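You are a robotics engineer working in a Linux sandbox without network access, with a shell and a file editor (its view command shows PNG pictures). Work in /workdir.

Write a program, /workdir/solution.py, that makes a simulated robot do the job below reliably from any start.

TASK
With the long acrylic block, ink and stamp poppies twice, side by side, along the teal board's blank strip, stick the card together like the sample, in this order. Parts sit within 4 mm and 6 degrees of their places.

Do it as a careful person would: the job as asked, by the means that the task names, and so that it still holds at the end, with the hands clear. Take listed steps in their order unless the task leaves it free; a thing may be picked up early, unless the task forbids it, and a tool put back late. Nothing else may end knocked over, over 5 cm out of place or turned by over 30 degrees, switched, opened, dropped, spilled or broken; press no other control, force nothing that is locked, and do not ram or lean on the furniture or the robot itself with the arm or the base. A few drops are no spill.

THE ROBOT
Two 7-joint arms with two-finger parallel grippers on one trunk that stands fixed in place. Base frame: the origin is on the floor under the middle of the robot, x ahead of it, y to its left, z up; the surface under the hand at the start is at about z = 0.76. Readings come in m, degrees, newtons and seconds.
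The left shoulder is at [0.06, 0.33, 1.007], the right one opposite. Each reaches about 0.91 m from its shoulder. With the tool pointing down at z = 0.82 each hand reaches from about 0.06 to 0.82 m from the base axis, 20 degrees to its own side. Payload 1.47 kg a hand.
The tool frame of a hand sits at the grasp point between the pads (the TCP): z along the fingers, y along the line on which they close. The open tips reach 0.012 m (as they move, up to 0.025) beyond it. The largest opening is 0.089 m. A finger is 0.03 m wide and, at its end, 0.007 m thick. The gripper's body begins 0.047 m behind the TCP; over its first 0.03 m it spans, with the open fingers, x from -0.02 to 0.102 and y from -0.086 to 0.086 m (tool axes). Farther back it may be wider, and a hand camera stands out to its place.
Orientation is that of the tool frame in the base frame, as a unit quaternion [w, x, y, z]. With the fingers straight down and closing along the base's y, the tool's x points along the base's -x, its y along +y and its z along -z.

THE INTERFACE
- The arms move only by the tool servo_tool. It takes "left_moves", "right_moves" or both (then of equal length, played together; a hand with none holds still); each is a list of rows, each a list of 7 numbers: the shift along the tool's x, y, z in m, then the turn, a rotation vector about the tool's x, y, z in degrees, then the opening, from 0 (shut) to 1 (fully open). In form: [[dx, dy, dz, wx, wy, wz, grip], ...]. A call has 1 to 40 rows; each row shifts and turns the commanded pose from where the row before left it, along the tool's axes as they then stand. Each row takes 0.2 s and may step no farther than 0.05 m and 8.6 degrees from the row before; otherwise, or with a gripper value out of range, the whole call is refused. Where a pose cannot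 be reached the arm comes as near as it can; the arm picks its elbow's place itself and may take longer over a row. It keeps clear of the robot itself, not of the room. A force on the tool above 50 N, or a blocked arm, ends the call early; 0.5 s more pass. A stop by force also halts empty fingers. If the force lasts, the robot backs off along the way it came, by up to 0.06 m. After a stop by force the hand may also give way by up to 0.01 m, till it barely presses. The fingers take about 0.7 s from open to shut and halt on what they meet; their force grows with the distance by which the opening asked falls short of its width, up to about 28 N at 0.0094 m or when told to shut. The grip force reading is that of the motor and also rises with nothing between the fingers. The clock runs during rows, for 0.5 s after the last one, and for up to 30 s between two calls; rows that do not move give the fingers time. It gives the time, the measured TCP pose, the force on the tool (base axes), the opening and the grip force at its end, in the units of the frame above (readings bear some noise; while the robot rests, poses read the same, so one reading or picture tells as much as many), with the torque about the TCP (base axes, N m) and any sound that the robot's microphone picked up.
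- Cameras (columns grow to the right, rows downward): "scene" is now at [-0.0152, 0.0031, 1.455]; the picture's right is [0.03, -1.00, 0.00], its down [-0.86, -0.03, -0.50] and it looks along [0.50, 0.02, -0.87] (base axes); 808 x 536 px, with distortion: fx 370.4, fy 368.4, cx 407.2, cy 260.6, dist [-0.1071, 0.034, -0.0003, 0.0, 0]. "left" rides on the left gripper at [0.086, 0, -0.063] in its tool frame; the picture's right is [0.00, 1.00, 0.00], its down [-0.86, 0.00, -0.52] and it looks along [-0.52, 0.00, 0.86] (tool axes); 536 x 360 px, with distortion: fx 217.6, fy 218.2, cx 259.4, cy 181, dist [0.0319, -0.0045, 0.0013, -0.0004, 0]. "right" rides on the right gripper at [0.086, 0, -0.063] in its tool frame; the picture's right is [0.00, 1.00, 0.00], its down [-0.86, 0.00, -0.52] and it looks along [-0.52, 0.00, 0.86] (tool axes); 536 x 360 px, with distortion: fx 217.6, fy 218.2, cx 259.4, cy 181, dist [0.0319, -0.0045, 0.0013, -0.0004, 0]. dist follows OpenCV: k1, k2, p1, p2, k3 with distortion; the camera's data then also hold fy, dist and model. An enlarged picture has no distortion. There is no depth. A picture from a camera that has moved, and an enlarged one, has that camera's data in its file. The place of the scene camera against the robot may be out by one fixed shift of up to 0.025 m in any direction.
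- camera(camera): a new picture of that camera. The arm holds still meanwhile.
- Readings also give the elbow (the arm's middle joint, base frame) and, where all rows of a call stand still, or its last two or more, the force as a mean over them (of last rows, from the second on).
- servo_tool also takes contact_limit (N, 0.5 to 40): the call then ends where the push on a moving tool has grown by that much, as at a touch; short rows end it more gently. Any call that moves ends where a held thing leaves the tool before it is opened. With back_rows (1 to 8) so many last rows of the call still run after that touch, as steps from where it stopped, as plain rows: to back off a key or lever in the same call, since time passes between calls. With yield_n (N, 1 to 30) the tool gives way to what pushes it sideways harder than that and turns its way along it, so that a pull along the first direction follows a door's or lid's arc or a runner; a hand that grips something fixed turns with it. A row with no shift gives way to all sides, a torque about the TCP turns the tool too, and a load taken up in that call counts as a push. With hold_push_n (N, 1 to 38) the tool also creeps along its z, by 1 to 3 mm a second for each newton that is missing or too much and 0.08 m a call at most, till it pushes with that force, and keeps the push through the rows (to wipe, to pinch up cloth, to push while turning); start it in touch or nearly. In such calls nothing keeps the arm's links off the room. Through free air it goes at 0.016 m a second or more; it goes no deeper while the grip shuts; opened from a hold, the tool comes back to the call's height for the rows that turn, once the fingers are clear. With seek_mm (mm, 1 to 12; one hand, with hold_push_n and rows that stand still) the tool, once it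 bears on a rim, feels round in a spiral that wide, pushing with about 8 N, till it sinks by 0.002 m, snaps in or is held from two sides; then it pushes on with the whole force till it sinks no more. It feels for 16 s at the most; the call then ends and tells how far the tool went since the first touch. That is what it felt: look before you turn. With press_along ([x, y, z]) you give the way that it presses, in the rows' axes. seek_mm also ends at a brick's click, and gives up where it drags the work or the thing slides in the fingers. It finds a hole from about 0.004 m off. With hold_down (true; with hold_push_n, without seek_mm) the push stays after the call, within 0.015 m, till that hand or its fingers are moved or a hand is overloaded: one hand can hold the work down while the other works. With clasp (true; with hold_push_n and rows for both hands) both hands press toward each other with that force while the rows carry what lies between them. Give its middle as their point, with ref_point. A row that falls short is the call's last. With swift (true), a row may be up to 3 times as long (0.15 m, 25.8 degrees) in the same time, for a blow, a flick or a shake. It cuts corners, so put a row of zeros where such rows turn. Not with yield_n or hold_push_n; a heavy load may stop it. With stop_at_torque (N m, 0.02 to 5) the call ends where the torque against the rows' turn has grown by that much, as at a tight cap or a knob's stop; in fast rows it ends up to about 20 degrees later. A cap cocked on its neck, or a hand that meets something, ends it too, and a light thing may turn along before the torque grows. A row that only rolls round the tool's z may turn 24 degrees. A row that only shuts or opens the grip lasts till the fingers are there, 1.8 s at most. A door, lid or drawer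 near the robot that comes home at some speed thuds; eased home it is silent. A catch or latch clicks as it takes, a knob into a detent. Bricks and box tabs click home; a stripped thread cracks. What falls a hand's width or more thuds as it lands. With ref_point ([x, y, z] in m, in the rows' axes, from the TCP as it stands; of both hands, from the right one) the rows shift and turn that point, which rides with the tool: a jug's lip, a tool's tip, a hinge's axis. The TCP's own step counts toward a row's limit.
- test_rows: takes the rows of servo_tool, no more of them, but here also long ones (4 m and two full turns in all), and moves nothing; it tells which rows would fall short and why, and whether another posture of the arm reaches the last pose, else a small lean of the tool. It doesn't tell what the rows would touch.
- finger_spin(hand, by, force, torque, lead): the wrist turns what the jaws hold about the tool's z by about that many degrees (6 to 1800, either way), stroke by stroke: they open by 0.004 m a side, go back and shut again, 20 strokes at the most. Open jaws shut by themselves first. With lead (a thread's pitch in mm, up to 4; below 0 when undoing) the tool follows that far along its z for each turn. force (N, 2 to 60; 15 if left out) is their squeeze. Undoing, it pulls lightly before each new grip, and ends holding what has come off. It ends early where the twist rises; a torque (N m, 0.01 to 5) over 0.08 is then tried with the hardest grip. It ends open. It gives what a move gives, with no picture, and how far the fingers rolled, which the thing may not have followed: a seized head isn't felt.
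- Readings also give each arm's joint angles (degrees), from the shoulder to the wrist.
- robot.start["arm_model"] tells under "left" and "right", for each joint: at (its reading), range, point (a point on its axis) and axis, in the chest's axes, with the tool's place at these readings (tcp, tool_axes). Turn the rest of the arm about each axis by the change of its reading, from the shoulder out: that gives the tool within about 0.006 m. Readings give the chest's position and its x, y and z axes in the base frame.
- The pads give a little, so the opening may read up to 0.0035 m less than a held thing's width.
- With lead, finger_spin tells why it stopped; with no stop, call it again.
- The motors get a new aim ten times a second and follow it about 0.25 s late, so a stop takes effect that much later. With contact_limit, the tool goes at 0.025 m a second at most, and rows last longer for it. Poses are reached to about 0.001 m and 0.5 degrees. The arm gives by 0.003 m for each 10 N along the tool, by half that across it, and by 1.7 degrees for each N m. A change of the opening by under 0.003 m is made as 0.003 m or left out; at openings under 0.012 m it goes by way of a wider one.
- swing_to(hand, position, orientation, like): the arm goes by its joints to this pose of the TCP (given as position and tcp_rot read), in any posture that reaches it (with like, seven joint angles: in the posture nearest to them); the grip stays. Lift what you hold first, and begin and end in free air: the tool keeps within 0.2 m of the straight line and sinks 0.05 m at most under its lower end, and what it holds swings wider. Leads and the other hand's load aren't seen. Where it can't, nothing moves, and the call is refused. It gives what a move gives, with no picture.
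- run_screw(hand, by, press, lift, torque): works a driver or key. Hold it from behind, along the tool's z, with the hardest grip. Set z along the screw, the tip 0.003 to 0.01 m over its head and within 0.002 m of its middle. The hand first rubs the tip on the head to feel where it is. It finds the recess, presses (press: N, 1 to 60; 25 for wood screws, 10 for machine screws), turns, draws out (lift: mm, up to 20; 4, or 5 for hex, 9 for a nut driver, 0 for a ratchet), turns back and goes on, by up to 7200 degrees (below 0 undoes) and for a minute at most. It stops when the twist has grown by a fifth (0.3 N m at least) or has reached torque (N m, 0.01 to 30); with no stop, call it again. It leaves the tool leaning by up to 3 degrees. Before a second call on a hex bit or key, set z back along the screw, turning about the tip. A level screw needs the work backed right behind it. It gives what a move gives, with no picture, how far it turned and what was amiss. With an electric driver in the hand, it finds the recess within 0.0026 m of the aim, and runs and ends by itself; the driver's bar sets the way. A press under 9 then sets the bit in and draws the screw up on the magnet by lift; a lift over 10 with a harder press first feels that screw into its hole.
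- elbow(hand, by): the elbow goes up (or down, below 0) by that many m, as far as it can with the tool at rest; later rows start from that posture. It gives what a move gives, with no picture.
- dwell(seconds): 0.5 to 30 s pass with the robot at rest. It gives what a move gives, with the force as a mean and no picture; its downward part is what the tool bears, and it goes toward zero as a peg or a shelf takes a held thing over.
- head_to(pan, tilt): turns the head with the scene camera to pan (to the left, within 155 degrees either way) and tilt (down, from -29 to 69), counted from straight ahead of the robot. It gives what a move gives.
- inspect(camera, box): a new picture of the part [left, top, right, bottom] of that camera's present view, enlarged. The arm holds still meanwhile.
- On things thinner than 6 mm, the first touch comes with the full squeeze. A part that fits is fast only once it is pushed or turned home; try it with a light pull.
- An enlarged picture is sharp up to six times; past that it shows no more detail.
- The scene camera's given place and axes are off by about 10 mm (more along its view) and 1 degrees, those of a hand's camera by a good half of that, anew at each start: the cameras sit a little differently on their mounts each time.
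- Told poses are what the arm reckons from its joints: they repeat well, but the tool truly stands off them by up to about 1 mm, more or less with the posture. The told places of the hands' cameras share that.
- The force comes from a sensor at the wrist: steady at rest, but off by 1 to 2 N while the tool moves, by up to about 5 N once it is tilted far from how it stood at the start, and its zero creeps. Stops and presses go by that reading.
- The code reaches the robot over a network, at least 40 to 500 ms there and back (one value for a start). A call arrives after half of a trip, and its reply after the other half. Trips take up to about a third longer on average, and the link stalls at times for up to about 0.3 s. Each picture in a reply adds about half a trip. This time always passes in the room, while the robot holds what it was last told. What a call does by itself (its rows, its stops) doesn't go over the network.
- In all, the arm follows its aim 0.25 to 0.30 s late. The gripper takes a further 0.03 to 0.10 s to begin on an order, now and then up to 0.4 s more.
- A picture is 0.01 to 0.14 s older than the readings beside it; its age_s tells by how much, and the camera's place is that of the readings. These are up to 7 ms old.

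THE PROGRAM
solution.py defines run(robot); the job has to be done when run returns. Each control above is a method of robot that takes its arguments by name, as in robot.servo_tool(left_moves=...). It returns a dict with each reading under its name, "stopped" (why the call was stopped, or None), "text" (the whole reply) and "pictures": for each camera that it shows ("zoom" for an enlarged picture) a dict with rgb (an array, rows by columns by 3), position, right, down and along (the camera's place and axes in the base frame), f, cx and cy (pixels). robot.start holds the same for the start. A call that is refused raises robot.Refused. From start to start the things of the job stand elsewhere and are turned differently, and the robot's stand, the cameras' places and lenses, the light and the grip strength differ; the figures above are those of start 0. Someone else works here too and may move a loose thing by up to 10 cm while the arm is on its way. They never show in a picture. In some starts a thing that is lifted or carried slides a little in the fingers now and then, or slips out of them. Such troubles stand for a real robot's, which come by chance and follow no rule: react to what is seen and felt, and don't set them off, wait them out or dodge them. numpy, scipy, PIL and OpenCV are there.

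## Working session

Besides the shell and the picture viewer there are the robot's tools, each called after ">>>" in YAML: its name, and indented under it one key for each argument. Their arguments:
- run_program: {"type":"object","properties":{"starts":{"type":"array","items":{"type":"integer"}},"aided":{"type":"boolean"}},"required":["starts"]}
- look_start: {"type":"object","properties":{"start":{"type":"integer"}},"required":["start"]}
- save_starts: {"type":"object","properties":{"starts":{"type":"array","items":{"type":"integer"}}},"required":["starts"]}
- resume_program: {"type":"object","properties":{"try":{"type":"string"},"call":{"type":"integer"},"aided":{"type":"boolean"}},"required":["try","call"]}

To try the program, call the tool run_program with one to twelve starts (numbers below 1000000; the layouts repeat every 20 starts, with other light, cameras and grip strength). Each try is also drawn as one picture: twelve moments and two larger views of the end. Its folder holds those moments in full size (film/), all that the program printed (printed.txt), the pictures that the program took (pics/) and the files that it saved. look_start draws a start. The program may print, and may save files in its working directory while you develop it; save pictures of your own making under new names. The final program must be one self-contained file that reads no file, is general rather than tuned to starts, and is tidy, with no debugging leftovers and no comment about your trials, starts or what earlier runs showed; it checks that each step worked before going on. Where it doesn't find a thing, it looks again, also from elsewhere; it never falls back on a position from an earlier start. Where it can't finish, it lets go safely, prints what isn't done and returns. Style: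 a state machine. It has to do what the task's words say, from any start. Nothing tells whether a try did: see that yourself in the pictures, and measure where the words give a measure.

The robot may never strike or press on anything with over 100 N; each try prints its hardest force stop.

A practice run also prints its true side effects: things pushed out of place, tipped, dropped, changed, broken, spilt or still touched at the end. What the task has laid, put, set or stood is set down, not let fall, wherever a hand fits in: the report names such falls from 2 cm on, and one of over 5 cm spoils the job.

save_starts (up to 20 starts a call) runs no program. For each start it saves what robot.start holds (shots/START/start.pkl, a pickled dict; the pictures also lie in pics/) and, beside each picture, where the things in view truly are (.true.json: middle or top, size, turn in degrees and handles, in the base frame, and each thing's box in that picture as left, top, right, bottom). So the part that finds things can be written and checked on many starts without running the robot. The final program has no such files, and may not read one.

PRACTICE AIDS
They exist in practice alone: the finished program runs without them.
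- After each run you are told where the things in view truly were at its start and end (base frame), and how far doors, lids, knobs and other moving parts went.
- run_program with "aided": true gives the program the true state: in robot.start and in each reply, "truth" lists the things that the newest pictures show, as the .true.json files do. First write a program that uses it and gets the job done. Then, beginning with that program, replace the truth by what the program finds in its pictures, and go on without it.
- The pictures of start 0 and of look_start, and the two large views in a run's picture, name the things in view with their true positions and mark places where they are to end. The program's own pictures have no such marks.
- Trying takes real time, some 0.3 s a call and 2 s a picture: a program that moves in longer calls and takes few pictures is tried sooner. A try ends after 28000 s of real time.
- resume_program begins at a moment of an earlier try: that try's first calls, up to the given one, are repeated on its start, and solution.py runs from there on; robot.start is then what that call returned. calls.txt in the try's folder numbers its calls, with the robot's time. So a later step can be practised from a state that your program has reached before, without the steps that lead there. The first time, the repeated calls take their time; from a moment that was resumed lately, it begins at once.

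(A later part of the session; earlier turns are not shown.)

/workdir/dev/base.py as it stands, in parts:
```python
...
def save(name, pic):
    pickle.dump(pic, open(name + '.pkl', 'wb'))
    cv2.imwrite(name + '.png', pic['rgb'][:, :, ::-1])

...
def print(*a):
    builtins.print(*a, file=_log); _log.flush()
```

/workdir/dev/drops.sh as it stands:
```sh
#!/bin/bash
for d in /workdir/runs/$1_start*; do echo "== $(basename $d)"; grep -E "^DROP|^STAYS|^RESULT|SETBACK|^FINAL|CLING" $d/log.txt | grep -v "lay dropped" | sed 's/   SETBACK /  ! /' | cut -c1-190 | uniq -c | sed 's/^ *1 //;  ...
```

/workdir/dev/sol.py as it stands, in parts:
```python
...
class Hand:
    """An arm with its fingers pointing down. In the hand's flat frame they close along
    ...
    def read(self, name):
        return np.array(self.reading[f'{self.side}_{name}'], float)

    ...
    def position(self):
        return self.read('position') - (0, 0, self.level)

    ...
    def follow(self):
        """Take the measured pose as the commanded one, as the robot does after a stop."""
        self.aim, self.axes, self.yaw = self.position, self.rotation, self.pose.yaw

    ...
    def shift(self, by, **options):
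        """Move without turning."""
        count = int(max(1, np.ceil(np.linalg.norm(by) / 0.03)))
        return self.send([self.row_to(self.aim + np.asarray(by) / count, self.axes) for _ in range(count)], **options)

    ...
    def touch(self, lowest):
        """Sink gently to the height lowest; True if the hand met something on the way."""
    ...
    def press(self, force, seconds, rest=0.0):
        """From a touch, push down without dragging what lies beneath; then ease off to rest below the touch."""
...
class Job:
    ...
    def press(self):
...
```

>>> run_program:
  starts: [2,16,15,3,7,10,19]
  aided: true

```text
start 2: the program ran to its end; ended at 539 s after 435 calls; force stops 0; side effects: none; picture: runs/092_start2/film.png
truly, at the start (base frame, m): long acrylic block middle [0.487, -0.389, 0.772], turned -11.0 degrees; blank strip middle [0.287, -0.212, 0.78], turned -90.0 degrees; red dotted border middle [0.365, -0.212, 0.78], turned -90.0 degrees; red dotted border middle [0.407, -0.212, 0.78], turned -90.0 degrees; green banner middle [0.403, 0.12, 0.78], turned -90.0 degrees; red paper poppy middle [0.343, 0.158, 0.78], turned -90.0 degrees; orange paper poppy middle [0.343, 0.086, 0.78], turned -90.0 degrees; black poppy centre middle [0.279, 0.158, 0.781], turned -90.0 degrees; black poppy centre middle [0.279, 0.086, 0.781], turned -90.0 degrees; poppy field cling stamp middle [0.488, -0.389, 0.762], turned 169.0 degrees; black ink pad middle [0.324, -0.401, 0.769], turned -6.0 degrees; stamp cleaner spray trigger middle [0.498, -0.72, 0.94], turned to -0.0 degrees (shut 0.0, open 20.0); stamp scrub pad middle [0.545, -0.6, 0.767], turned -93.0 degrees; sample card easel middle [0.404, -0.04, 0.831], turned -90.0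 degrees; black ink pad lid middle [0.699, -0.419, 0.766], turned -88.0 degrees; sponge middle [0.68, -0.53, 0.776]
truly, at the end (base frame, m): long acrylic block middle [0.488, -0.39, 0.772], turned -11.0 degrees; blank strip middle [0.308, -0.042, 0.774], turned -90.0 degrees; red dotted border middle [0.273, -0.039, 0.774], turned -90.0 degrees; red dotted border middle [0.344, -0.04, 0.774], turned -89.0 degrees; green banner middle [0.403, 0.12, 0.78], turned -90.0 degrees; red paper poppy middle [0.343, 0.158, 0.78], turned -90.0 degrees; orange paper poppy middle [0.343, 0.086, 0.78], turned -90.0 degrees; black poppy centre middle [0.279, 0.158, 0.781], turned -90.0 degrees; black poppy centre middle [0.279, 0.086, 0.781], turned -90.0 degrees; stamp cleaner spray trigger middle [0.498, -0.72, 0.94], turned to -0.0 degrees (shut 0.0, open 20.0); black ink pad middle [0.323, -0.4, 0.769], turned -5.0 degrees; poppy field cling stamp middle [0.488, -0.39, 0.762], turned 169.0 degrees; plate of the stamping platform middle [0.576, 0.52, 0.775], turned to -0.2 degrees (shut 0.0, open 108.0); stamp cleaner spray middle [0.525, -0.735, 0.872], turned -30.0 degrees; stamp scrub pad middle [0.545, -0.6, 0.767], turned -93.0 degrees; butterfly cling stamp middle [0.58, 0.52, 0.77], turned 90.0 degrees
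truly, parts that move: stamp cleaner spray trigger turns from 0 (shut) to 20 (open) degrees: -0 at the start, -0 to -0 on the way, -0 at the end; plate of the stamping platform turns from 0 (shut) to 108 (open) degrees: -0.2 at the start, -0.2 to -0.2 on the way, -0.2 at the end
lay: dropped
lay: dropped
lay: dropped
Not done: the orange poppy is not stuck on; the red poppy is not stuck on; the banner is not stuck on; the orange poppy's centre is not stuck on; the red poppy's centre is not stuck on.

start 16: the program ran to its end; ended at 649 s after 456 calls; force stops 0; side effects: none; picture: runs/092_start16/film.png
truly, at the start (base frame, m): long acrylic block middle [0.607, -0.317, 0.772], turned -178.0 degrees; blank strip middle [0.387, -0.112, 0.78], turned -90.0 degrees; red dotted border middle [0.465, -0.112, 0.78], turned -90.0 degrees; red dotted border middle [0.507, -0.112, 0.78], turned -90.0 degrees; green banner middle [0.503, 0.22, 0.78], turned -90.0 degrees; red paper poppy middle [0.443, 0.258, 0.78], turned -90.0 degrees; orange paper poppy middle [0.443, 0.186, 0.78], turned -90.0 degrees; black poppy centre middle [0.379, 0.258, 0.781], turned -90.0 degrees; black poppy centre middle [0.379, 0.186, 0.781], turned -90.0 degrees; sample card easel middle [0.504, 0.06, 0.831], turned -90.0 degrees; cream card base middle [0.395, 0.06, 0.772], turned -90.0 degrees; teal layout board middle [0.435, 0.06, 0.769], turned -90.0 degrees; black ink pad middle [0.457, -0.34, 0.769], turned 1.0 degrees; poppy field cling stamp middle [0.607, -0.317, 0.762], turned 2.0 degrees; grid paper middle [0.736, 0.098, 0.763], its own corners [[0.597, 0.314, 0.763], [0.596, -0.118, 0.763], [0.875, -0.119, 0.763], [0.876, 0.313, 0.763]], 100%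 lying open; dragonfly cling stamp middle [0.746, 0.248, 0.767], turned -79.0 degrees
truly, at the end (base frame, m): long acrylic block middle [0.608, -0.317, 0.772], turned -178.0 degrees; blank strip middle [0.409, 0.06, 0.774], turned -90.0 degrees; red dotted border middle [0.373, 0.061, 0.774], turned -91.0 degrees; red dotted border middle [0.444, 0.061, 0.774], turned -91.0 degrees; green banner middle [0.503, 0.22, 0.78], turned -90.0 degrees; red paper poppy middle [0.443, 0.258, 0.78], turned -90.0 degrees; orange paper poppy middle [0.443, 0.186, 0.78], turned -90.0 degrees; black poppy centre middle [0.379, 0.258, 0.781], turned -90.0 degrees; black poppy centre middle [0.379, 0.186, 0.781], turned -90.0 degrees; stamp cleaner spray trigger middle [0.598, -0.62, 0.94], turned to -0.0 degrees (shut 0.0, open 20.0); black ink pad middle [0.457, -0.34, 0.769], turned 1.0 degrees; stamp cleaner spray middle [0.625, -0.635, 0.872], turned -30.0 degrees; stamp scrub pad middle [0.645, -0.5, 0.767], turned -93.0 degrees; poppy field cling stamp middle [0.607, -0.317, 0.762], turned 2.0 degrees
truly, parts that move: stamp cleaner spray trigger turns from 0 (shut) to 20 (open) degrees: -0 at the start, -0 to -0 on the way, -0 at the end
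lay: dropped
lay: dropped
lay: dropped
Not done: the orange poppy is not stuck on; the red poppy is not stuck on; the banner is not stuck on; the orange poppy's centre is not stuck on; the red poppy's centre is not stuck on.

start 15: the program ran to its end; ended at 530 s after 446 calls; force stops 0; side effects: none; picture: runs/092_start15/film.png
truly, at the start (base frame, m): long acrylic block middle [0.537, -0.312, 0.772], turned -156.0 degrees; blank strip middle [0.287, -0.112, 0.78], turned -90.0 degrees; red dotted border middle [0.365, -0.112, 0.78], turned -90.0 degrees; red dotted border middle [0.407, -0.112, 0.78], turned -90.0 degrees; green banner middle [0.403, 0.22, 0.78], turned -90.0 degrees; red paper poppy middle [0.343, 0.258, 0.78], turned -90.0 degrees; orange paper poppy middle [0.343, 0.186, 0.78], turned -90.0 degrees; black poppy centre middle [0.279, 0.258, 0.781], turned -90.0 degrees; black poppy centre middle [0.279, 0.186, 0.781], turned -90.0 degrees; black ink pad middle [0.361, -0.273, 0.769], turned -9.0 degrees; sample card easel middle [0.404, 0.06, 0.831], turned -90.0 degrees; poppy field cling stamp middle [0.537, -0.311, 0.762], turned 24.0 degrees; teal layout board middle [0.335, 0.06, 0.769], turned -90.0 degrees; cream card base middle [0.295, 0.06, 0.772], turned -90.0 degrees; grid paper middle [0.636, 0.098, 0.763], its own corners [[0.497, 0.314, 0.763], [0.496, -0.118, 0.763], [0.775, -0.119, 0.763], [0.776, 0.313, 0.763]], 100% lying open; white card strip middle [0.652, 0.095, 0.765], its own corners [[0.625, 0.166, 0.766], [0.622, 0.026, 0.765], [0.679, 0.025, 0.765], [0.682, 0.164, 0.766]], 100% lying open
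truly, at the end (base frame, m): long acrylic block middle [0.537, -0.312, 0.772], turned -156.0 degrees; blank strip middle [0.309, 0.058, 0.774], turned -91.0 degrees; red dotted border middle [0.273, 0.06, 0.774], turned -91.0 degrees; red dotted border middle [0.344, 0.06, 0.774], turned -91.0 degrees; green banner middle [0.403, 0.22, 0.78], turned -90.0 degrees; red paper poppy middle [0.343, 0.258, 0.78], turned -90.0 degrees; orange paper poppy middle [0.343, 0.186, 0.78], turned -90.0 degrees; black poppy centre middle [0.279, 0.258, 0.781], turned -90.0 degrees; black poppy centre middle [0.279, 0.186, 0.781], turned -90.0 degrees; stamp cleaner spray trigger middle [0.498, -0.62, 0.94], turned to -0.0 degrees (shut 0.0, open 20.0); stamp cleaner spray middle [0.525, -0.635, 0.872], turned -30.0 degrees; stamp scrub pad middle [0.545, -0.5, 0.767], turned -93.0 degrees; black ink pad middle [0.362, -0.273, 0.769], turned -8.0 degrees; plate of the stamping platform middle [0.576, 0.62, 0.775], turned to -0.2 degrees (shut 0.0, open 108.0); butterfly cling stamp middle [0.58, 0.62, 0.77], turned 90.0 degrees; poppy field cling stamp middle [0.536, -0.312, 0.762], turned 24.0 degrees
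truly, parts that move: plate of the stamping platform turns from 0 (shut) to 108 (open) degrees: -0.2 at the start, -0.2 to -0.2 on the way, -0.2 at the end; stamp cleaner spray trigger turns from 0 (shut) to 20 (open) degrees: -0 at the start, -0 to -0 on the way, -0 at the end
lay: dropped
lay: dropped
lay: dropped
Not done: the orange poppy is not stuck on; the red poppy is not stuck on; the banner is not stuck on; the orange poppy's centre is not stuck on; the red poppy's centre is not stuck on.

start 3: the program ran to its end; ended at 731 s after 522 calls; force stops 0; side effects: none; picture: runs/092_start3/film.png
truly, at the start (base frame, m): long acrylic block middle [0.694, -0.15, 0.772], turned -21.0 degrees; blank strip middle [0.437, -0.012, 0.78], turned -90.0 degrees; red dotted border middle [0.515, -0.012, 0.78], turned -90.0 degrees; red dotted border middle [0.557, -0.012, 0.78], turned -90.0 degrees; green banner middle [0.553, 0.32, 0.78], turned -90.0 degrees; red paper poppy middle [0.493, 0.358, 0.78], turned -90.0 degrees; orange paper poppy middle [0.493, 0.286, 0.78], turned -90.0 degrees; black poppy centre middle [0.429, 0.358, 0.781], turned -90.0 degrees; black poppy centre middle [0.429, 0.286, 0.781], turned -90.0 degrees; sample card easel middle [0.554, 0.16, 0.831], turned -90.0 degrees; cream card base middle [0.445, 0.16, 0.772], turned -90.0 degrees; black ink pad middle [0.511, -0.225, 0.769], turned -3.0 degrees; teal layout board middle [0.485, 0.16, 0.769], turned -90.0 degrees; dragonfly cling stamp middle [0.796, 0.348, 0.767], turned -79.0 degrees; poppy stamp case lid middle [0.849, 0.4, 0.777], turned to -0.0 degrees (shut 0.0, open 184.0); poppy stamp case middle [0.848, 0.403, 0.77], turned -79.0 degrees
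truly, at the end (base frame, m): long acrylic block middle [0.695, -0.15, 0.772], turned -20.0 degrees; blank strip middle [0.459, 0.16, 0.774], turned -89.0 degrees; red dotted border middle [0.422, 0.159, 0.774], turned -89.0 degrees; red dotted border middle [0.494, 0.16, 0.774], turned -89.0 degrees; green banner middle [0.553, 0.32, 0.78], turned -90.0 degrees; red paper poppy middle [0.493, 0.358, 0.78], turned -90.0 degrees; orange paper poppy middle [0.493, 0.286, 0.78], turned -90.0 degrees; black poppy centre middle [0.429, 0.358, 0.781], turned -90.0 degrees; black poppy centre middle [0.429, 0.286, 0.781], turned -90.0 degrees; stamp cleaner spray trigger middle [0.648, -0.52, 0.94], turned to -0.0 degrees (shut 0.0, open 20.0); stamp cleaner spray middle [0.675, -0.535, 0.872], turned -30.0 degrees; black ink pad middle [0.509, -0.225, 0.769], turned -3.0 degrees
truly, parts that move: poppy stamp case lid turns from 0 (shut) to 184 (open) degrees: -0 at the start, -0 to -0 on the way, -0 at the end; stamp cleaner spray trigger turns from 0 (shut) to 20 (open) degrees: -0 at the start, -0 to -0 on the way, -0 at the end
stamp: stopped in row 8 (right hand): the held thing left the tool; the commanded pose is now the measured one
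ink: nothing bore the push
lay: dropped
lay: dropped
lay: dropped
Not done: the orange poppy is not stuck on; the red poppy is not stuck on; the banner is not stuck on; the orange poppy's centre is not stuck on; the red poppy's centre is not stuck on.

start 7: the program ran to its end; ended at 671 s after 470 calls; force stops 0; side effects: none; picture: runs/092_start7/film.png
truly, at the start (base frame, m): long acrylic block middle [0.592, -0.325, 0.772], turned 92.0 degrees; blank strip middle [0.337, -0.112, 0.78], turned -90.0 degrees; red dotted border middle [0.415, -0.112, 0.78], turned -90.0 degrees; red dotted border middle [0.457, -0.112, 0.78], turned -90.0 degrees; green banner middle [0.453, 0.22, 0.78], turned -90.0 degrees; red paper poppy middle [0.393, 0.258, 0.78], turned -90.0 degrees; orange paper poppy middle [0.393, 0.186, 0.78], turned -90.0 degrees; black poppy centre middle [0.329, 0.258, 0.781], turned -90.0 degrees; black poppy centre middle [0.329, 0.186, 0.781], turned -90.0 degrees; sample card easel middle [0.454, 0.06, 0.831], turned -90.0 degrees; teal layout board middle [0.385, 0.06, 0.769], turned -90.0 degrees; cream card base middle [0.345, 0.06, 0.772], turned -90.0 degrees; grid paper middle [0.686, 0.098, 0.763], its own corners [[0.547, 0.314, 0.763], [0.546, -0.118, 0.763], [0.825, -0.119, 0.763], [0.826, 0.313, 0.763]], 100% lying open; folded white card base middle [0.704, 0.122, 0.764], its own corners [[0.653, 0.192, 0.765], [0.653, 0.052, 0.765], [0.653, 0.052, 0.764], [0.653, 0.192, 0.764]], 52% lying open; poppy stamp case lid middle [0.749, 0.3, 0.777], turned to -0.0 degrees (shut 0.0, open 184.0); black ink pad middle [0.408, -0.281, 0.769], turned -5.0 degrees
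truly, at the end (base frame, m): long acrylic block middle [0.759, -0.167, 0.771], turned -91.0 degrees; blank strip middle [0.334, -0.129, 0.78], turned -89.0 degrees; red dotted border middle [0.323, 0.06, 0.774], turned -90.0 degrees; red dotted border middle [0.392, 0.06, 0.774], turned -90.0 degrees; green banner middle [0.453, 0.22, 0.78], turned -90.0 degrees; red paper poppy middle [0.393, 0.258, 0.78], turned -90.0 degrees; orange paper poppy middle [0.393, 0.186, 0.78], turned -90.0 degrees; black poppy centre middle [0.329, 0.258, 0.781], turned -90.0 degrees; black poppy centre middle [0.329, 0.186, 0.781], turned -90.0 degrees; stamp cleaner spray trigger middle [0.548, -0.62, 0.94], turned to -0.0 degrees (shut 0.0, open 20.0); stamp cleaner spray middle [0.575, -0.635, 0.872], turned -30.0 degrees; poppy field cling stamp middle [0.408, -0.278, 0.78], turned 86.0 degrees; black ink pad middle [0.409, -0.281, 0.769], turned -5.0 degrees; stamp scrub pad middle [0.595, -0.5, 0.767], turned -93.0 degrees; plate of the stamping platform middle [0.626, 0.62, 0.775], turned to -0.2 degrees (shut 0.0, open 108.0); butterfly cling stamp middle [0.63, 0.62, 0.77], turned 90.0 degrees
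truly, parts that move: poppy stamp case lid turns from 0 (shut) to 184 (open) degrees: -0 at the start, -0 to -0 on the way, -0 at the end; plate of the stamping platform turns from 0 (shut) to 108 (open) degrees: -0.2 at the start, -0.2 to -0.2 on the way, -0.2 at the end; stamp cleaner spray trigger turns from 0 (shut) to 20 (open) degrees: -0 at the start, -0 to -0 on the way, -0 at the end
ink: the stamp met nothing
ink: the ink pad is not seen clearly
ink: the ink pad is not seen clearly
ink: the right arm fell short
ink: the right arm fell short
ink: the right arm fell short
ink: the right arm fell short
ink: the right arm fell short
ink: the right arm fell short
find: the right arm fell short
recover: the right arm fell short
recover: the right arm fell short
pick: the fingers missed the strip
find: the right arm fell short
recover: the right arm fell short
recover: the right arm fell short
recover: the right arm fell short
recover: the right arm fell short
lay: dropped
lay: dropped
Not done: print 2 is missing; the strip is not stuck on; the orange poppy is not stuck on; the red poppy is not stuck on; the banner is not stuck on; the orange poppy's centre is not stuck on; the red poppy's centre is not stuck on; print 1 is off its place; print 2 is off its place.

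start 10: the program ran to its end; ended at 517 s after 448 calls; force stops 0; side effects: none; picture: runs/092_start10/film.png
truly, at the start (base frame, m): long acrylic block middle [0.539, -0.444, 0.772], turned 21.0 degrees; blank strip middle [0.337, -0.212, 0.78], turned -90.0 degrees; red dotted border middle [0.415, -0.212, 0.78], turned -90.0 degrees; red dotted border middle [0.457, -0.212, 0.78], turned -90.0 degrees; green banner middle [0.453, 0.12, 0.78], turned -90.0 degrees; red paper poppy middle [0.393, 0.158, 0.78], turned -90.0 degrees; orange paper poppy middle [0.393, 0.086, 0.78], turned -90.0 degrees; black poppy centre middle [0.329, 0.158, 0.781], turned -90.0 degrees; black poppy centre middle [0.329, 0.086, 0.781], turned -90.0 degrees; sample card easel middle [0.454, -0.04, 0.831], turned -90.0 degrees; black ink pad middle [0.403, -0.387, 0.769], turned -2.0 degrees; teal layout board middle [0.385, -0.04, 0.769], turned -90.0 degrees; cream card base middle [0.345, -0.04, 0.772], turned -90.0 degrees; poppy field cling stamp middle [0.54, -0.444, 0.762], turned -159.0 degrees; grid paper middle [0.686, -0.002, 0.763], its own corners [[0.547, 0.214, 0.763], [0.546, -0.218, 0.763], [0.825, -0.219, 0.763], [0.826, 0.213, 0.763]], 100% lying open; white card strip middle [0.702, -0.005, 0.765], its own corners [[0.675, 0.066, 0.766], [0.672, -0.074, 0.765], [0.729, -0.075, 0.765], [0.732, 0.064, 0.766]], 100% lying open
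truly, at the end (base frame, m): long acrylic block middle [0.54, -0.444, 0.772], turned 20.0 degrees; blank strip middle [0.358, -0.042, 0.774], turned -91.0 degrees; red dotted border middle [0.323, -0.04, 0.774], turned -91.0 degrees; red dotted border middle [0.394, -0.041, 0.774], turned -91.0 degrees; green banner middle [0.453, 0.12, 0.78], turned -90.0 degrees; red paper poppy middle [0.393, 0.158, 0.78], turned -90.0 degrees; orange paper poppy middle [0.393, 0.086, 0.78], turned -90.0 degrees; black poppy centre middle [0.329, 0.158, 0.781], turned -90.0 degrees; black poppy centre middle [0.329, 0.086, 0.781], turned -90.0 degrees; stamp cleaner spray trigger middle [0.548, -0.72, 0.94], turned to -0.0 degrees (shut 0.0, open 20.0); black ink pad middle [0.403, -0.387, 0.769], turned -3.0 degrees; poppy field cling stamp middle [0.541, -0.444, 0.762], turned -160.0 degrees; stamp cleaner spray middle [0.575, -0.735, 0.872], turned -30.0 degrees; stamp scrub pad middle [0.595, -0.6, 0.767], turned -93.0 degrees; plate of the stamping platform middle [0.626, 0.52, 0.775], turned to -0.2 degrees (shut 0.0, open 108.0); butterfly cling stamp middle [0.63, 0.52, 0.77], turned 90.0 degrees
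truly, parts that move: stamp cleaner spray trigger turns from 0 (shut) to 20 (open) degrees: -0 at the start, -0 to -0 on the way, -0 at the end; plate of the stamping platform turns from 0 (shut) to 108 (open) degrees: -0.2 at the start, -0.2 to -0.2 on the way, -0.2 at the end
lay: dropped
lay: dropped
lay: dropped
Not done: the orange poppy is not stuck on; the red poppy is not stuck on; the banner is not stuck on; the orange poppy's centre is not stuck on; the red poppy's centre is not stuck on.

start 19: the program ran to its end; ended at 532 s after 449 calls; force stops 0; side effects: none; picture: runs/092_start19/film.png
truly, at the start (base frame, m): long acrylic block middle [0.579, -0.339, 0.772], turned -146.0 degrees; blank strip middle [0.337, -0.162, 0.78], turned -90.0 degrees; red dotted border middle [0.415, -0.162, 0.78], turned -90.0 degrees; red dotted border middle [0.457, -0.162, 0.78], turned -90.0 degrees; green banner middle [0.453, 0.17, 0.78], turned -90.0 degrees; red paper poppy middle [0.393, 0.208, 0.78], turned -90.0 degrees; orange paper poppy middle [0.393, 0.136, 0.78], turned -90.0 degrees; black poppy centre middle [0.329, 0.208, 0.781], turned -90.0 degrees; black poppy centre middle [0.329, 0.136, 0.781], turned -90.0 degrees; black ink pad middle [0.392, -0.327, 0.769], turned -5.0 degrees; sample card easel middle [0.454, 0.01, 0.831], turned -90.0 degrees; teal layout board middle [0.385, 0.01, 0.769], turned -90.0 degrees; cream card base middle [0.345, 0.01, 0.772], turned -90.0 degrees; poppy field cling stamp middle [0.578, -0.339, 0.762], turned 34.0 degrees; dragonfly cling stamp middle [0.696, 0.198, 0.767], turned -79.0 degrees; grid paper middle [0.686, 0.048, 0.763], its own corners [[0.547, 0.264, 0.763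], [0.546, -0.168, 0.763], [0.825, -0.169, 0.763], [0.826, 0.263, 0.763]], 100% lying open
truly, at the end (base frame, m): long acrylic block middle [0.579, -0.339, 0.772], turned -145.0 degrees; blank strip middle [0.359, 0.009, 0.774], turned -91.0 degrees; red dotted border middle [0.324, 0.011, 0.774], turned -91.0 degrees; red dotted border middle [0.394, 0.01, 0.774], turned -91.0 degrees; green banner middle [0.453, 0.17, 0.78], turned -90.0 degrees; red paper poppy middle [0.393, 0.208, 0.78], turned -90.0 degrees; orange paper poppy middle [0.393, 0.136, 0.78], turned -90.0 degrees; black poppy centre middle [0.329, 0.208, 0.781], turned -90.0 degrees; black poppy centre middle [0.329, 0.136, 0.781], turned -90.0 degrees; stamp cleaner spray trigger middle [0.548, -0.67, 0.94], turned to -0.0 degrees (shut 0.0, open 20.0); black ink pad middle [0.391, -0.327, 0.769], turned -5.0 degrees; stamp cleaner spray middle [0.575, -0.685, 0.872], turned -30.0 degrees; stamp scrub pad middle [0.595, -0.55, 0.767], turned -93.0 degrees; plate of the stamping platform middle [0.626, 0.57, 0.775], turned to -0.2 degrees (shut 0.0, open 108.0); poppy field cling stamp middle [0.578, -0.339, 0.762], turned 35.0 degrees; butterfly cling stamp middle [0.63, 0.57, 0.77], turned 90.0 degrees
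truly, parts that move: plate of the stamping platform turns from 0 (shut) to 108 (open) degrees: -0.2 at the start, -0.2 to -0.2 on the way, -0.2 at the end; stamp cleaner spray trigger turns from 0 (shut) to 20 (open) degrees: -0 at the start, -0 to -0 on the way, -0 at the end
lay: dropped
lay: dropped
lay: dropped
Not done: the orange poppy is not stuck on; the red poppy is not stuck on; the banner is not stuck on; the orange poppy's centre is not stuck on; the red poppy's centre is not stuck on.
```

```bash
cd /workdir; cp dev/final_v74.py solution.py; dev/drops.sh 092 | grep -E "^DROP|==" | awk '{printf "%s ", $0; if (/^==/) print ""}' | cut -c1-300; echo; awk '/^PICK acrylic/{f=1} f' runs/092_start7/log.txt | grep -v "^   pic" | cut -c1-200 | head -120
```

```text
== 092_start10 
DROP strip at (-8.6,-106.4,0.1) DROP lower border at (39.6,-71.6,-0.0) DROP upper border at (39.6,-151.0,-0.1) == 092_start15 
DROP strip at (-8.0,-94.2,-0.1) DROP lower border at (40.6,-102.4,0.0) DROP upper border at (40.7,-166.7,-0.2) == 092_start16 
DROP strip at (-9.6,-105.2,-0.1) DROP lower border at (40.0,-69.4,0.1) DROP upper border at (71.7,-172.4,0.4) == 092_start19 
DROP strip at (-8.0,-115.8,0.1) DROP lower border at (40.8,-160.9,0.3) DROP upper border at (41.0,-158.8,-0.2) == 092_start2 
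DROP strip at (-7.4,-58.2,-0.0) DROP lower border at (41.0,-33.9,-0.0) DROP upper border at (40.8,-86.3,0.0) == 092_start3 
DROP strip at (-8.2,-102.1,0.1) DROP lower border at (40.2,-132.4,-0.1) DROP upper border at (40.3,-171.0,-0.0) == 092_start7 
DROP lower border at (39.3,-131.6,0.2) DROP upper border at (39.6,-134.5,-0.5) 

PICK acrylic block call 63 t 90.8 cpu 8
   settle off [0.0, 0.2, 0.1] yaw -0.0 n 68 j7 -95.7
   touch False at [589.2, -326.0, 785.6] tip 772.4 low 786.0 F [0.2, 0.0, 0.1]
   open 0.0 gap 59.2 gf 27.2 at [589.6, -325.8, 786.5] F [-0.7, -0.2, 2.6]
   held (0.3,-1.5,-89.5) hang 26.5 gap 59.2 gf 27.2
   held (0.3,-1.5,-89.5) hang 26.5 gap 59.2 gf 27.2
      true long acrylic block: (589, -326, 811, 92, 0)
INK acrylic block call 72 t 101.5 cpu 9
      true long acrylic block: (507, -283, 809, -70, 1)
      true long acrylic block: (496, -279, 810, -90, 1)
   see ink pad (405.4,-278.5,-4.8) q 0.86 near (407.5,-284.3,-4.5) base 760.0 card (61.5,-337.4,-4.7)
      true long acrylic block: (493, -273, 809, -90, 1)
   see ink pad (405.7,-278.5,-4.2) q 0.86 near (405.4,-278.5,-4.8) base 760.0 card (61.8,-337.5,-4.1)
      true long acrylic block: (406, -278, 810, -95, 1)
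   held (-0.4,-0.4,-89.5) hang 27.5 gap 58.8 gf 26.8
      true long acrylic block: (407, -278, 794, -94, 1)
   settle off [0.0, 0.3, 0.2] yaw -0.2 n 81 j7 108.6
   held (-0.4,0.3,-89.5) hang 28.5 gap 58.8 gf 27.0
      true long acrylic block: (408, -277, 790, -95, 0)
   touch True at [408.0, -277.7, 806.7] tip 784.6 low 802.5 F [-0.6, 0.6, 1.1]
   press 5 [1.2,0.2,0.1][-2.2,-1.1,13.0] [-0.1,0.3,0.3][0.0,-0.2,2.4]
   held (-0.4,-0.1,-89.5) hang 28.5 gap 58.8 gf 27.2
      true long acrylic block: (404, -277, 795, -95, 0)
   settle off [0.3, -0.1, -0.2] yaw -0.2 n 93 j7 109.3
   held (-0.4,0.6,-89.5) hang 28.5 gap 58.8 gf 27.3
      true long acrylic block: (404, -277, 790, -95, 0)
   touch True at [403.1, -278.1, 806.9] tip 784.8 low 802.5 F [-0.4, -0.1, 0.6]
      true black ink pad: (411, -280, 769, -4, 0)
   press 7 [1.6,0.4,-0.1][-1.6,1.3,15.7] [-0.7,-0.2,-0.2][-0.3,-0.2,2.3]
STAMP acrylic block call 103 t 136.8 cpu 13
      true long acrylic block: (403, -277, 811, -95, 0)
      true long acrylic block: (406, -106, 810, -90, 0)
   see strip (335.6,-112.9,-0.5) q 0.89 near (336.2,-112.9,-0.1) base 778.8 card (-8.6,-172.0,-0.4)
      true long acrylic block: (336, -77, 811, -90, 0)
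   held (-0.7,0.1,-89.9) hang 28.5 gap 58.8 gf 26.8
      true long acrylic block: (336, -77, 798, -91, 0)
   settle off [-0.4, 0.1, 0.0] yaw -0.1 n 110 j7 133.4
   held (-0.7,0.4,-89.5) hang 28.5 gap 58.8 gf 27.4
      true long acrylic block: (336, -77, 793, -90, 0)
   touch True at [335.8, -78.6, 810.2] tip 788.1 low 805.7 F [-0.3, -0.7, 2.0]
   press 7 [0.1,0.0,0.0][-4.3,-2.6,19.3] [-0.2,-0.4,0.1][-0.1,0.0,0.3]
CHECK_PRINT acrylic block call 120 t 155.4 cpu 15
      true long acrylic block: (497, -271, 812, -91, 0)
   see strip (310.0,-131.6,-0.2) q 0.92 near (335.6,-112.9,-0.5) base 778.8 card (-34.2,-190.7,-0.1)
   match inked (309.5,-97.8,-0.9) rel (-0.6,0.3,-0.6) q 0.76
INK acrylic block call 124 t 159.5 cpu 16
   see ink pad (405.5,-278.5,-3.9) q 0.87 near (405.7,-278.5,-4.2) base 760.0 card (61.6,-337.4,-3.8)
      true long acrylic block: (410, -277, 813, -94, 0)
   held (-0.0,0.0,-89.8) hang 29.5 gap 58.8 gf 27.2
      true long acrylic block: (410, -278, 797, -94, 0)
   settle off [-0.2, -0.0, 0.2] yaw -0.0 n 131 j7 106.5
   held (-0.0,0.4,-89.4) hang 28.5 gap 58.8 gf 27.3
      true long acrylic block: (409, -277, 790, -94, 0)
   touch True at [408.5, -278.4, 806.9] tip 784.8 low 802.5 F [-0.1, -0.5, 1.1]
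   press 6 [1.0,0.0,-0.1][-1.6,0.7,13.0] [-1.0,-0.3,-0.2][0.0,-0.6,0.7]
      true long acrylic block: (404, -277, 812, -94, 0)
   held (-0.0,0.4,-89.4) hang 28.5 gap 58.8 gf 27.6
      true long acrylic block: (404, -277, 796, -94, 0)
   settle off [0.4, -0.3, 0.1] yaw 0.1 n 144 j7 107.5
   held (-0.2,-4.1,-89.4) hang 34.5 gap 58.8 gf 26.9
      true long acrylic block: (399, -277, 802, -94, 0)
   settle off [-0.7, 0.3, 0.2] yaw -0.4 n 149 j7 109.4
   held (-0.6,-9.7,-88.7) hang 40.5 gap 58.8 gf 27.4
      true long acrylic block: (394, -276, 808, -95, 0)
   settle off [0.4, -0.3, 0.2] yaw 0.3 n 151 j7 110.5
   held (-0.5,-13.9,-88.7) hang 46.5 gap 58.8 gf 26.7
      true long acrylic block: (394, -276, 803, -95, 0)
   touch False at [394.0, -277.4, 820.3] tip 798.2 low 820.5 F [0.0, 0.0, -0.1]
   SETBACK ink the stamp met nothing
RECOVER acrylic block call 153 t 193.4 cpu 25
      true long acrylic block: (394, -276, 829, -95, 0)
INK acrylic block call 154 t 194.3 cpu 25
      true long acrylic block: (481, -272, 829, -92, 0)
   see ink pad None q 0.38 near (405.5,-278.5,-3.9) base 760.0
      true long acrylic block: (482, -272, 922, -92, 0)
      true long acrylic block: (404, -307, 922, -92, 0)
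   see ink pad (305.1,-161.9,0.5) q 0.84 near (405.5,-278.5,-3.9) base 760.0 card (-39.0,-221.1,0.6)
      true long acrylic block: (381, -155, 829, -92, 0)
   see ink pad None q 0.44 near (305.1,-161.9,0.5) base 760.0
      true long acrylic block: (381, -155, 922, -91, 0)
      true long acrylic block: (304, -191, 922, -91, 0)
   see ink pad (426.3,-146.5,3.4) q 0.68 near (305.1,-161.9,0.5) base 760.0 card (82.2,-205.3,3.5)
      true long acrylic block: (502, -139, 823, -91, 0)
   see ink pad None q 0.32 near (426.3,-146.5,3.4) base 760.0
      true long acrylic block: (502, -140, 916, -91, 0)
      true long acrylic block: (425, -175, 916, -91, 0)
   see ink pad (390.1,-157.8,-1.9) q 0.69 near (426.3,-146.5,3.4) base 760.0 card (46.0,-216.7,-1.8)
      true long acrylic block: (466, -150, 823, -91, 0)
   see ink pad None q 0.48 near (390.1,-157.8,-1.9) base 760.0
      true long acrylic block: (465, -151, 916, -91, 0)
      true long acrylic block: (388, -186, 916, -91, 0)
   see ink pad (510.7,-100.7,-0.6) q 0.72 near (390.1,-157.8,-1.9) base 760.0 card (166.4,-159.3,-0.5)
   SETBACK ink the ink pad is not seen clearly
RECOVER acrylic block call 174 t 221.8 cpu 27
INK acrylic block call 174 t 221.8 cpu 27
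      true long acrylic block: (586, -93, 824, -91, 0)
   see ink pad None q 0.31 near (510.7,-100.7,-0.6) base 760.0
      true long acrylic block: (586, -94, 916, -91, 0)
      true long acrylic block: (508, -129, 916, -91, 0)
   see ink pad (560.2,-186.8,-90.3) q 0.81 near (510.7,-100.7,-0.6) base 760.0 card (216.1,-245.3,-90.2)
      true long acrylic block: (636, -179, 823, -91, 0)
   see ink pad None q 0.33 near (560.2,-186.8,-90.3) base 760.0
      true long acrylic block: (635, -181, 916, -91, 0)
      true long acrylic block: (559, -215, 916, -91, 0)
   see ink pad None q 0.59 near (560.2,-186.8,-90.3) base 760.0
      true long acrylic block: (596, -296, 915, -91, 0)
   see ink pad None q 0.57 near (560.2,-186.8,-90.3) base 760.0
      true long acrylic block: (600, -125, 916, -91, 0)
   see ink pad (647.9,-187.0,-90.3) q 0.70 near (560.2,-186.8,-90.3) base 760.0 card (303.8,-245.4,-90.2)
      true long acrylic block: (723, -180, 823, -91, 0)
   see ink pad None q 0.44 near (647.9,-187.0,-90.3) base 760.0
      true long acrylic block: (723, -181, 917, -91, 0)
      true long acrylic block: (646, -216, 917, -91, 0)
   see ink pad None q 0.59 near (647.9,-187.0,-90.3) base 760.0
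      true long acrylic block: (684, -295, 917, -91, 0)
   see ink pad (585.9,-177.8,-2.6) q 0.69 near (647.9,-187.0,-90.3) base 760.0 card (241.8,-236.3,-2.4)
      true long acrylic block: (661, -170, 823, -91, 0)
   see ink pad None q 0.47 near (585.9,-177.8,-2.6) base 760.0
      true long acrylic block: (661, -171, 916, -91, 0)
      true long acrylic block: (584, -207, 917, -91, 0)
```

View /workdir/runs/092_start7/film.png

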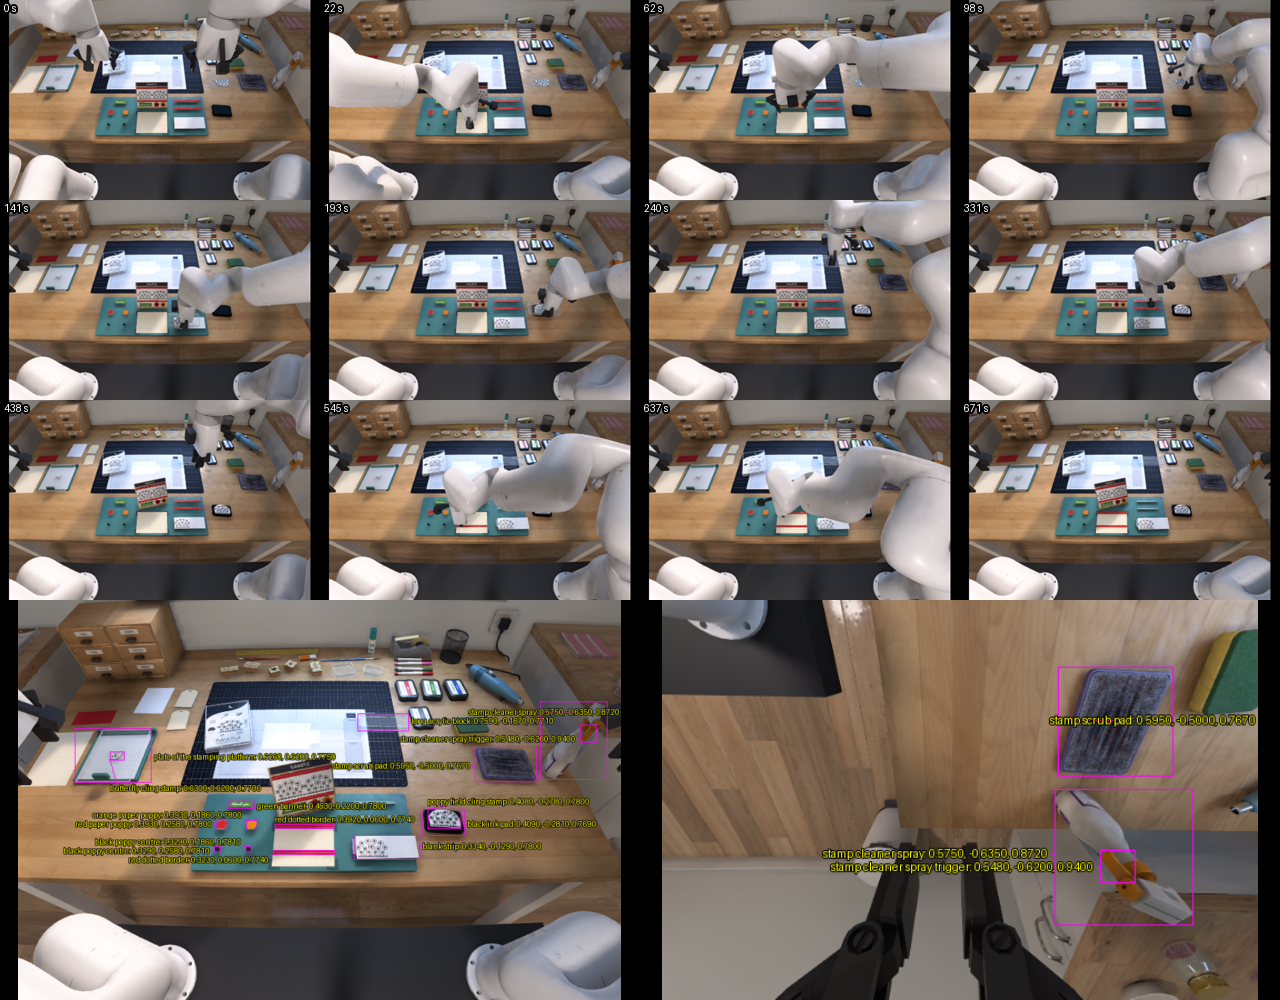

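```bash
cd /workdir; sed -n '128,150p' runs/092_start7/calls.txt | tr '\n' ';'; grep -n "pic .* call 1[2-5]" runs/092_start7/log.txt | tr '\n' ';'; cd dev; cat parts/p[1-5]_*.py > sol.py; cat > exp41.py <<'EOF'

out = open('exp.txt', 'w')
def log(*a): print(*a, file=out, flush=True)
def run(robot):
    h = Hand(robot, 'right'); h.opening = 0.0; h.yaw = -90; h.follow()
    def show(tag):
        T = robot.camera(camera='right').get('truth', [])
        log(tag, np.round(h.position * 1000, 1), h.read('force'), h.read('ft_torque'),
            [(t['name'][:9], [round(v * 1000) for v in t['centre']], round(t['yaw']), t.get('tilt')) for t in T if t['name'][:7] in ('poppy f', 'long ac', 'black i')])
    show('start'); z = h.position[2]
    h.shift((0, 0, 0.022)); show('quick lift')
    for k in range(3):
        h.shift((0, 0, -0.016)); h.touch(z - 0.005); show('touch'); h.press(14, 0.5); show('pressed')
        h.shift((0, 0, 0.022)); show('quick lift')
EOF
cat sol.py exp41.py > ../solution.py
```

```text
128 164.2 s camera;129 166.2 s servo_tool;130 167.0 s servo_tool;131 167.9 s servo_tool;132 168.1 s camera;133 170.5 s servo_tool;134 171.4 s servo_tool;135 172.2 s servo_tool;136 173.1 s servo_tool;137 174.0 s servo_tool;138 174.9 s servo_tool;139 176.0 s dwell;140 177.3 s servo_tool;141 178.2 s servo_tool;142 179.1 s servo_tool;143 179.2 s camera;144 180.9 s servo_tool;145 181.1 s camera;146 184.2 s servo_tool;147 185.1 s servo_tool;148 186.0 s servo_tool;149 186.9 s servo_tool;150 187.0 s camera;124:   pic 32 call 123;125:   pic 33 call 124;129:   pic 34 call 126;132:   pic 35 call 128;136:   pic 36 call 132;142:   pic 37 call 143;146:   pic 38 call 145;150:   pic 39 call 150;154:   pic 40 call 152;163:   pic 41 call 156;167:   pic 42 call 159;
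```

>>> resume_program:
  try: "092_start7"
  call: 139
  aided: true

```text
start 7: the program ran to its end; ended at 213 s after 46 calls; force stops 0; side effects: none; picture: runs/093_start7/film.png
truly, at the start (base frame, m): long acrylic block middle [0.592, -0.325, 0.772], turned 92.0 degrees; blank strip middle [0.337, -0.112, 0.78], turned -90.0 degrees; red dotted border middle [0.415, -0.112, 0.78], turned -90.0 degrees; red dotted border middle [0.457, -0.112, 0.78], turned -90.0 degrees; green banner middle [0.453, 0.22, 0.78], turned -90.0 degrees; red paper poppy middle [0.393, 0.258, 0.78], turned -90.0 degrees; orange paper poppy middle [0.393, 0.186, 0.78], turned -90.0 degrees; black poppy centre middle [0.329, 0.258, 0.781], turned -90.0 degrees; black poppy centre middle [0.329, 0.186, 0.781], turned -90.0 degrees; sample card easel middle [0.454, 0.06, 0.831], turned -90.0 degrees; teal layout board middle [0.385, 0.06, 0.769], turned -90.0 degrees; cream card base middle [0.345, 0.06, 0.772], turned -90.0 degrees; grid paper middle [0.686, 0.098, 0.763], its own corners [[0.547, 0.314, 0.763], [0.546, -0.118, 0.763], [0.825, -0.119, 0.763], [0.826, 0.313, 0.763]], 100% lying open; folded white card base middle [0.704, 0.122, 0.764], its own corners [[0.653, 0.192, 0.765], [0.653, 0.052, 0.765], [0.653, 0.052, 0.764], [0.653, 0.192, 0.764]], 52% lying open; poppy stamp case lid middle [0.749, 0.3, 0.777], turned to -0.0 degrees (shut 0.0, open 184.0); black ink pad middle [0.408, -0.281, 0.769], turned -5.0 degrees
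truly, at the end (base frame, m): long acrylic block middle [0.408, -0.278, 0.812], turned -94.0 degrees; blank strip middle [0.337, -0.112, 0.78], turned -90.0 degrees; red dotted border middle [0.415, -0.112, 0.78], turned -90.0 degrees; red dotted border middle [0.457, -0.112, 0.78], turned -90.0 degrees; green banner middle [0.453, 0.22, 0.78], turned -90.0 degrees; red paper poppy middle [0.393, 0.258, 0.78], turned -90.0 degrees; orange paper poppy middle [0.393, 0.186, 0.78], turned -90.0 degrees; black poppy centre middle [0.329, 0.258, 0.781], turned -90.0 degrees; black poppy centre middle [0.329, 0.186, 0.781], turned -90.0 degrees; poppy field cling stamp middle [0.408, -0.279, 0.802], turned 86.0 degrees; black ink pad middle [0.411, -0.279, 0.769], turned -4.0 degrees; teal layout board middle [0.385, 0.06, 0.769], turned -90.0 degrees; sample card easel middle [0.454, 0.06, 0.831], turned -90.0 degrees; cream card base middle [0.345, 0.06, 0.772], turned -90.0 degrees; sponge middle [0.73, -0.43, 0.776]; black ink pad lid middle [0.784, -0.292, 0.766], turned -87.0 degrees
truly, parts that move: poppy stamp case lid turns from 0 (shut) to 184 (open) degrees: -0 at the start, -0 to -0 on the way, -0 at the end; plate of the stamping platform turns from 0 (shut) to 108 (open) degrees: -0.2 at the start, -0.2 to -0.2 on the way, -0.2 at the end; stamp cleaner spray trigger turns from 0 (shut) to 20 (open) degrees: -0 at the start, -0 to -0 on the way, -0 at the end
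```

```bash
cd /workdir; cat runs/093_start7/exp.txt; cd runs/092_start7/pics;  python3 - <<'EOF'
from PIL import Image
import glob
fs=sorted(glob.glob('*.png'), key=lambda f:int(f.split('_')[0]))
fs=[f for f in fs if not f.startswith('000')]
sel=[fs[k-1] for k in (35,36,37,38,39,41)]
print(sel)
W=Image.new('RGB',(1608,720))
for i,f in enumerate(sel[:6]):
    W.paste(Image.open(f).convert('RGB').resize((536,360)),((i%3)*536,(i//3)*360))
W.save('/tmp/a.png')
EOF
```

```text
start [ 409.8 -278.4  805.4] [-0.5  1.4  9.8] [0.   0.21 0.03] [('long acry', [410, -277, 790], -94, 0), ('poppy fie', [410, -277, 780], 86, 180), ('black ink', [411, -280, 769], -5, 0)]
quick lift [ 407.  -279.8  821.8] [ 0.   0.  -1.8] [ 0.02 -0.01 -0.02] [('long acry', [408, -279, 806], -94, 0), ('poppy fie', [408, -279, 796], 86, 180), ('black ink', [409, -281, 769], -5, 0)]
touch [ 408.  -279.5  805.5] [ 0.1  0.  -0.9] [ 0.02  0.   -0.01] [('long acry', [408, -278, 790], -94, 0), ('poppy fie', [408, -279, 780], 86, 180), ('black ink', [410, -280, 769], -4, 0)]
pressed [ 407.5 -279.5  805.3] [ 0.2  0.  -1.7] [0.01 0.02 0.  ] [('long acry', [408, -278, 790], -94, 0), ('poppy fie', [408, -278, 780], 86, 180), ('black ink', [410, -280, 769], -4, 0)]
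quick lift [ 408.2 -279.5  827. ] [ 0.   0.  -1.9] [ 0.    0.   -0.02] [('long acry', [409, -278, 812], -94, 0), ('poppy fie', [408, -278, 802], 86, 180), ('black ink', [410, -280, 769], -4, 0)]
touch [ 408.5 -279.4  805.7] [ 0.1 -0.1 -1.9] [0.   0.01 0.  ] [('long acry', [409, -278, 790], -94, 0), ('poppy fie', [409, -278, 780], 86, 180), ('black ink', [412, -280, 769], -5, 0)]
pressed [ 407.6 -279.3  805.3] [-0.1 -0.3  0.4] [ 0.05  0.02 -0.01] [('long acry', [408, -278, 790], -94, 0), ('poppy fie', [408, -279, 780], 86, 180), ('black ink', [411, -280, 769], -5, 0)]
quick lift [ 407.3 -279.9  826.7] [ 0.3  0.2 -1.5] [-0.04  0.03  0.  ] [('long acry', [408, -279, 811], -94, 0), ('poppy fie', [408, -279, 802], 86, 180), ('black ink', [411, -280, 769], -5, 0)]
touch [ 408.2 -279.4  805.3] [ 0.4 -0.4  0.5] [-0.02  0.03  0.  ] [('long acry', [409, -278, 790], -94, 0), ('poppy fie', [408, -278, 780], 86, 180), ('black ink', [411, -280, 769], -5, 0)]
pressed [ 408.3 -278.9  805.4] [-0.1  0.1  0.4] [ 0.06 -0.01  0.  ] [('long acry', [408, -278, 790], -94, 0), ('poppy fie', [408, -278, 780], 86, 180), ('black ink', [411, -279, 769], -4, 0)]
quick lift [ 407.7 -279.7  827.1] [-0.2  0.1 -2. ] [-0.01 -0.03 -0.02] [('long acry', [408, -278, 812], -94, 0), ('poppy fie', [408, -279, 802], 86, 180), ('black ink', [411, -279, 769], -4, 0)]
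['151_right.png', '155_right.png', '167_right.png', '170_right.png', '175_right.png', '182_right.png']
```

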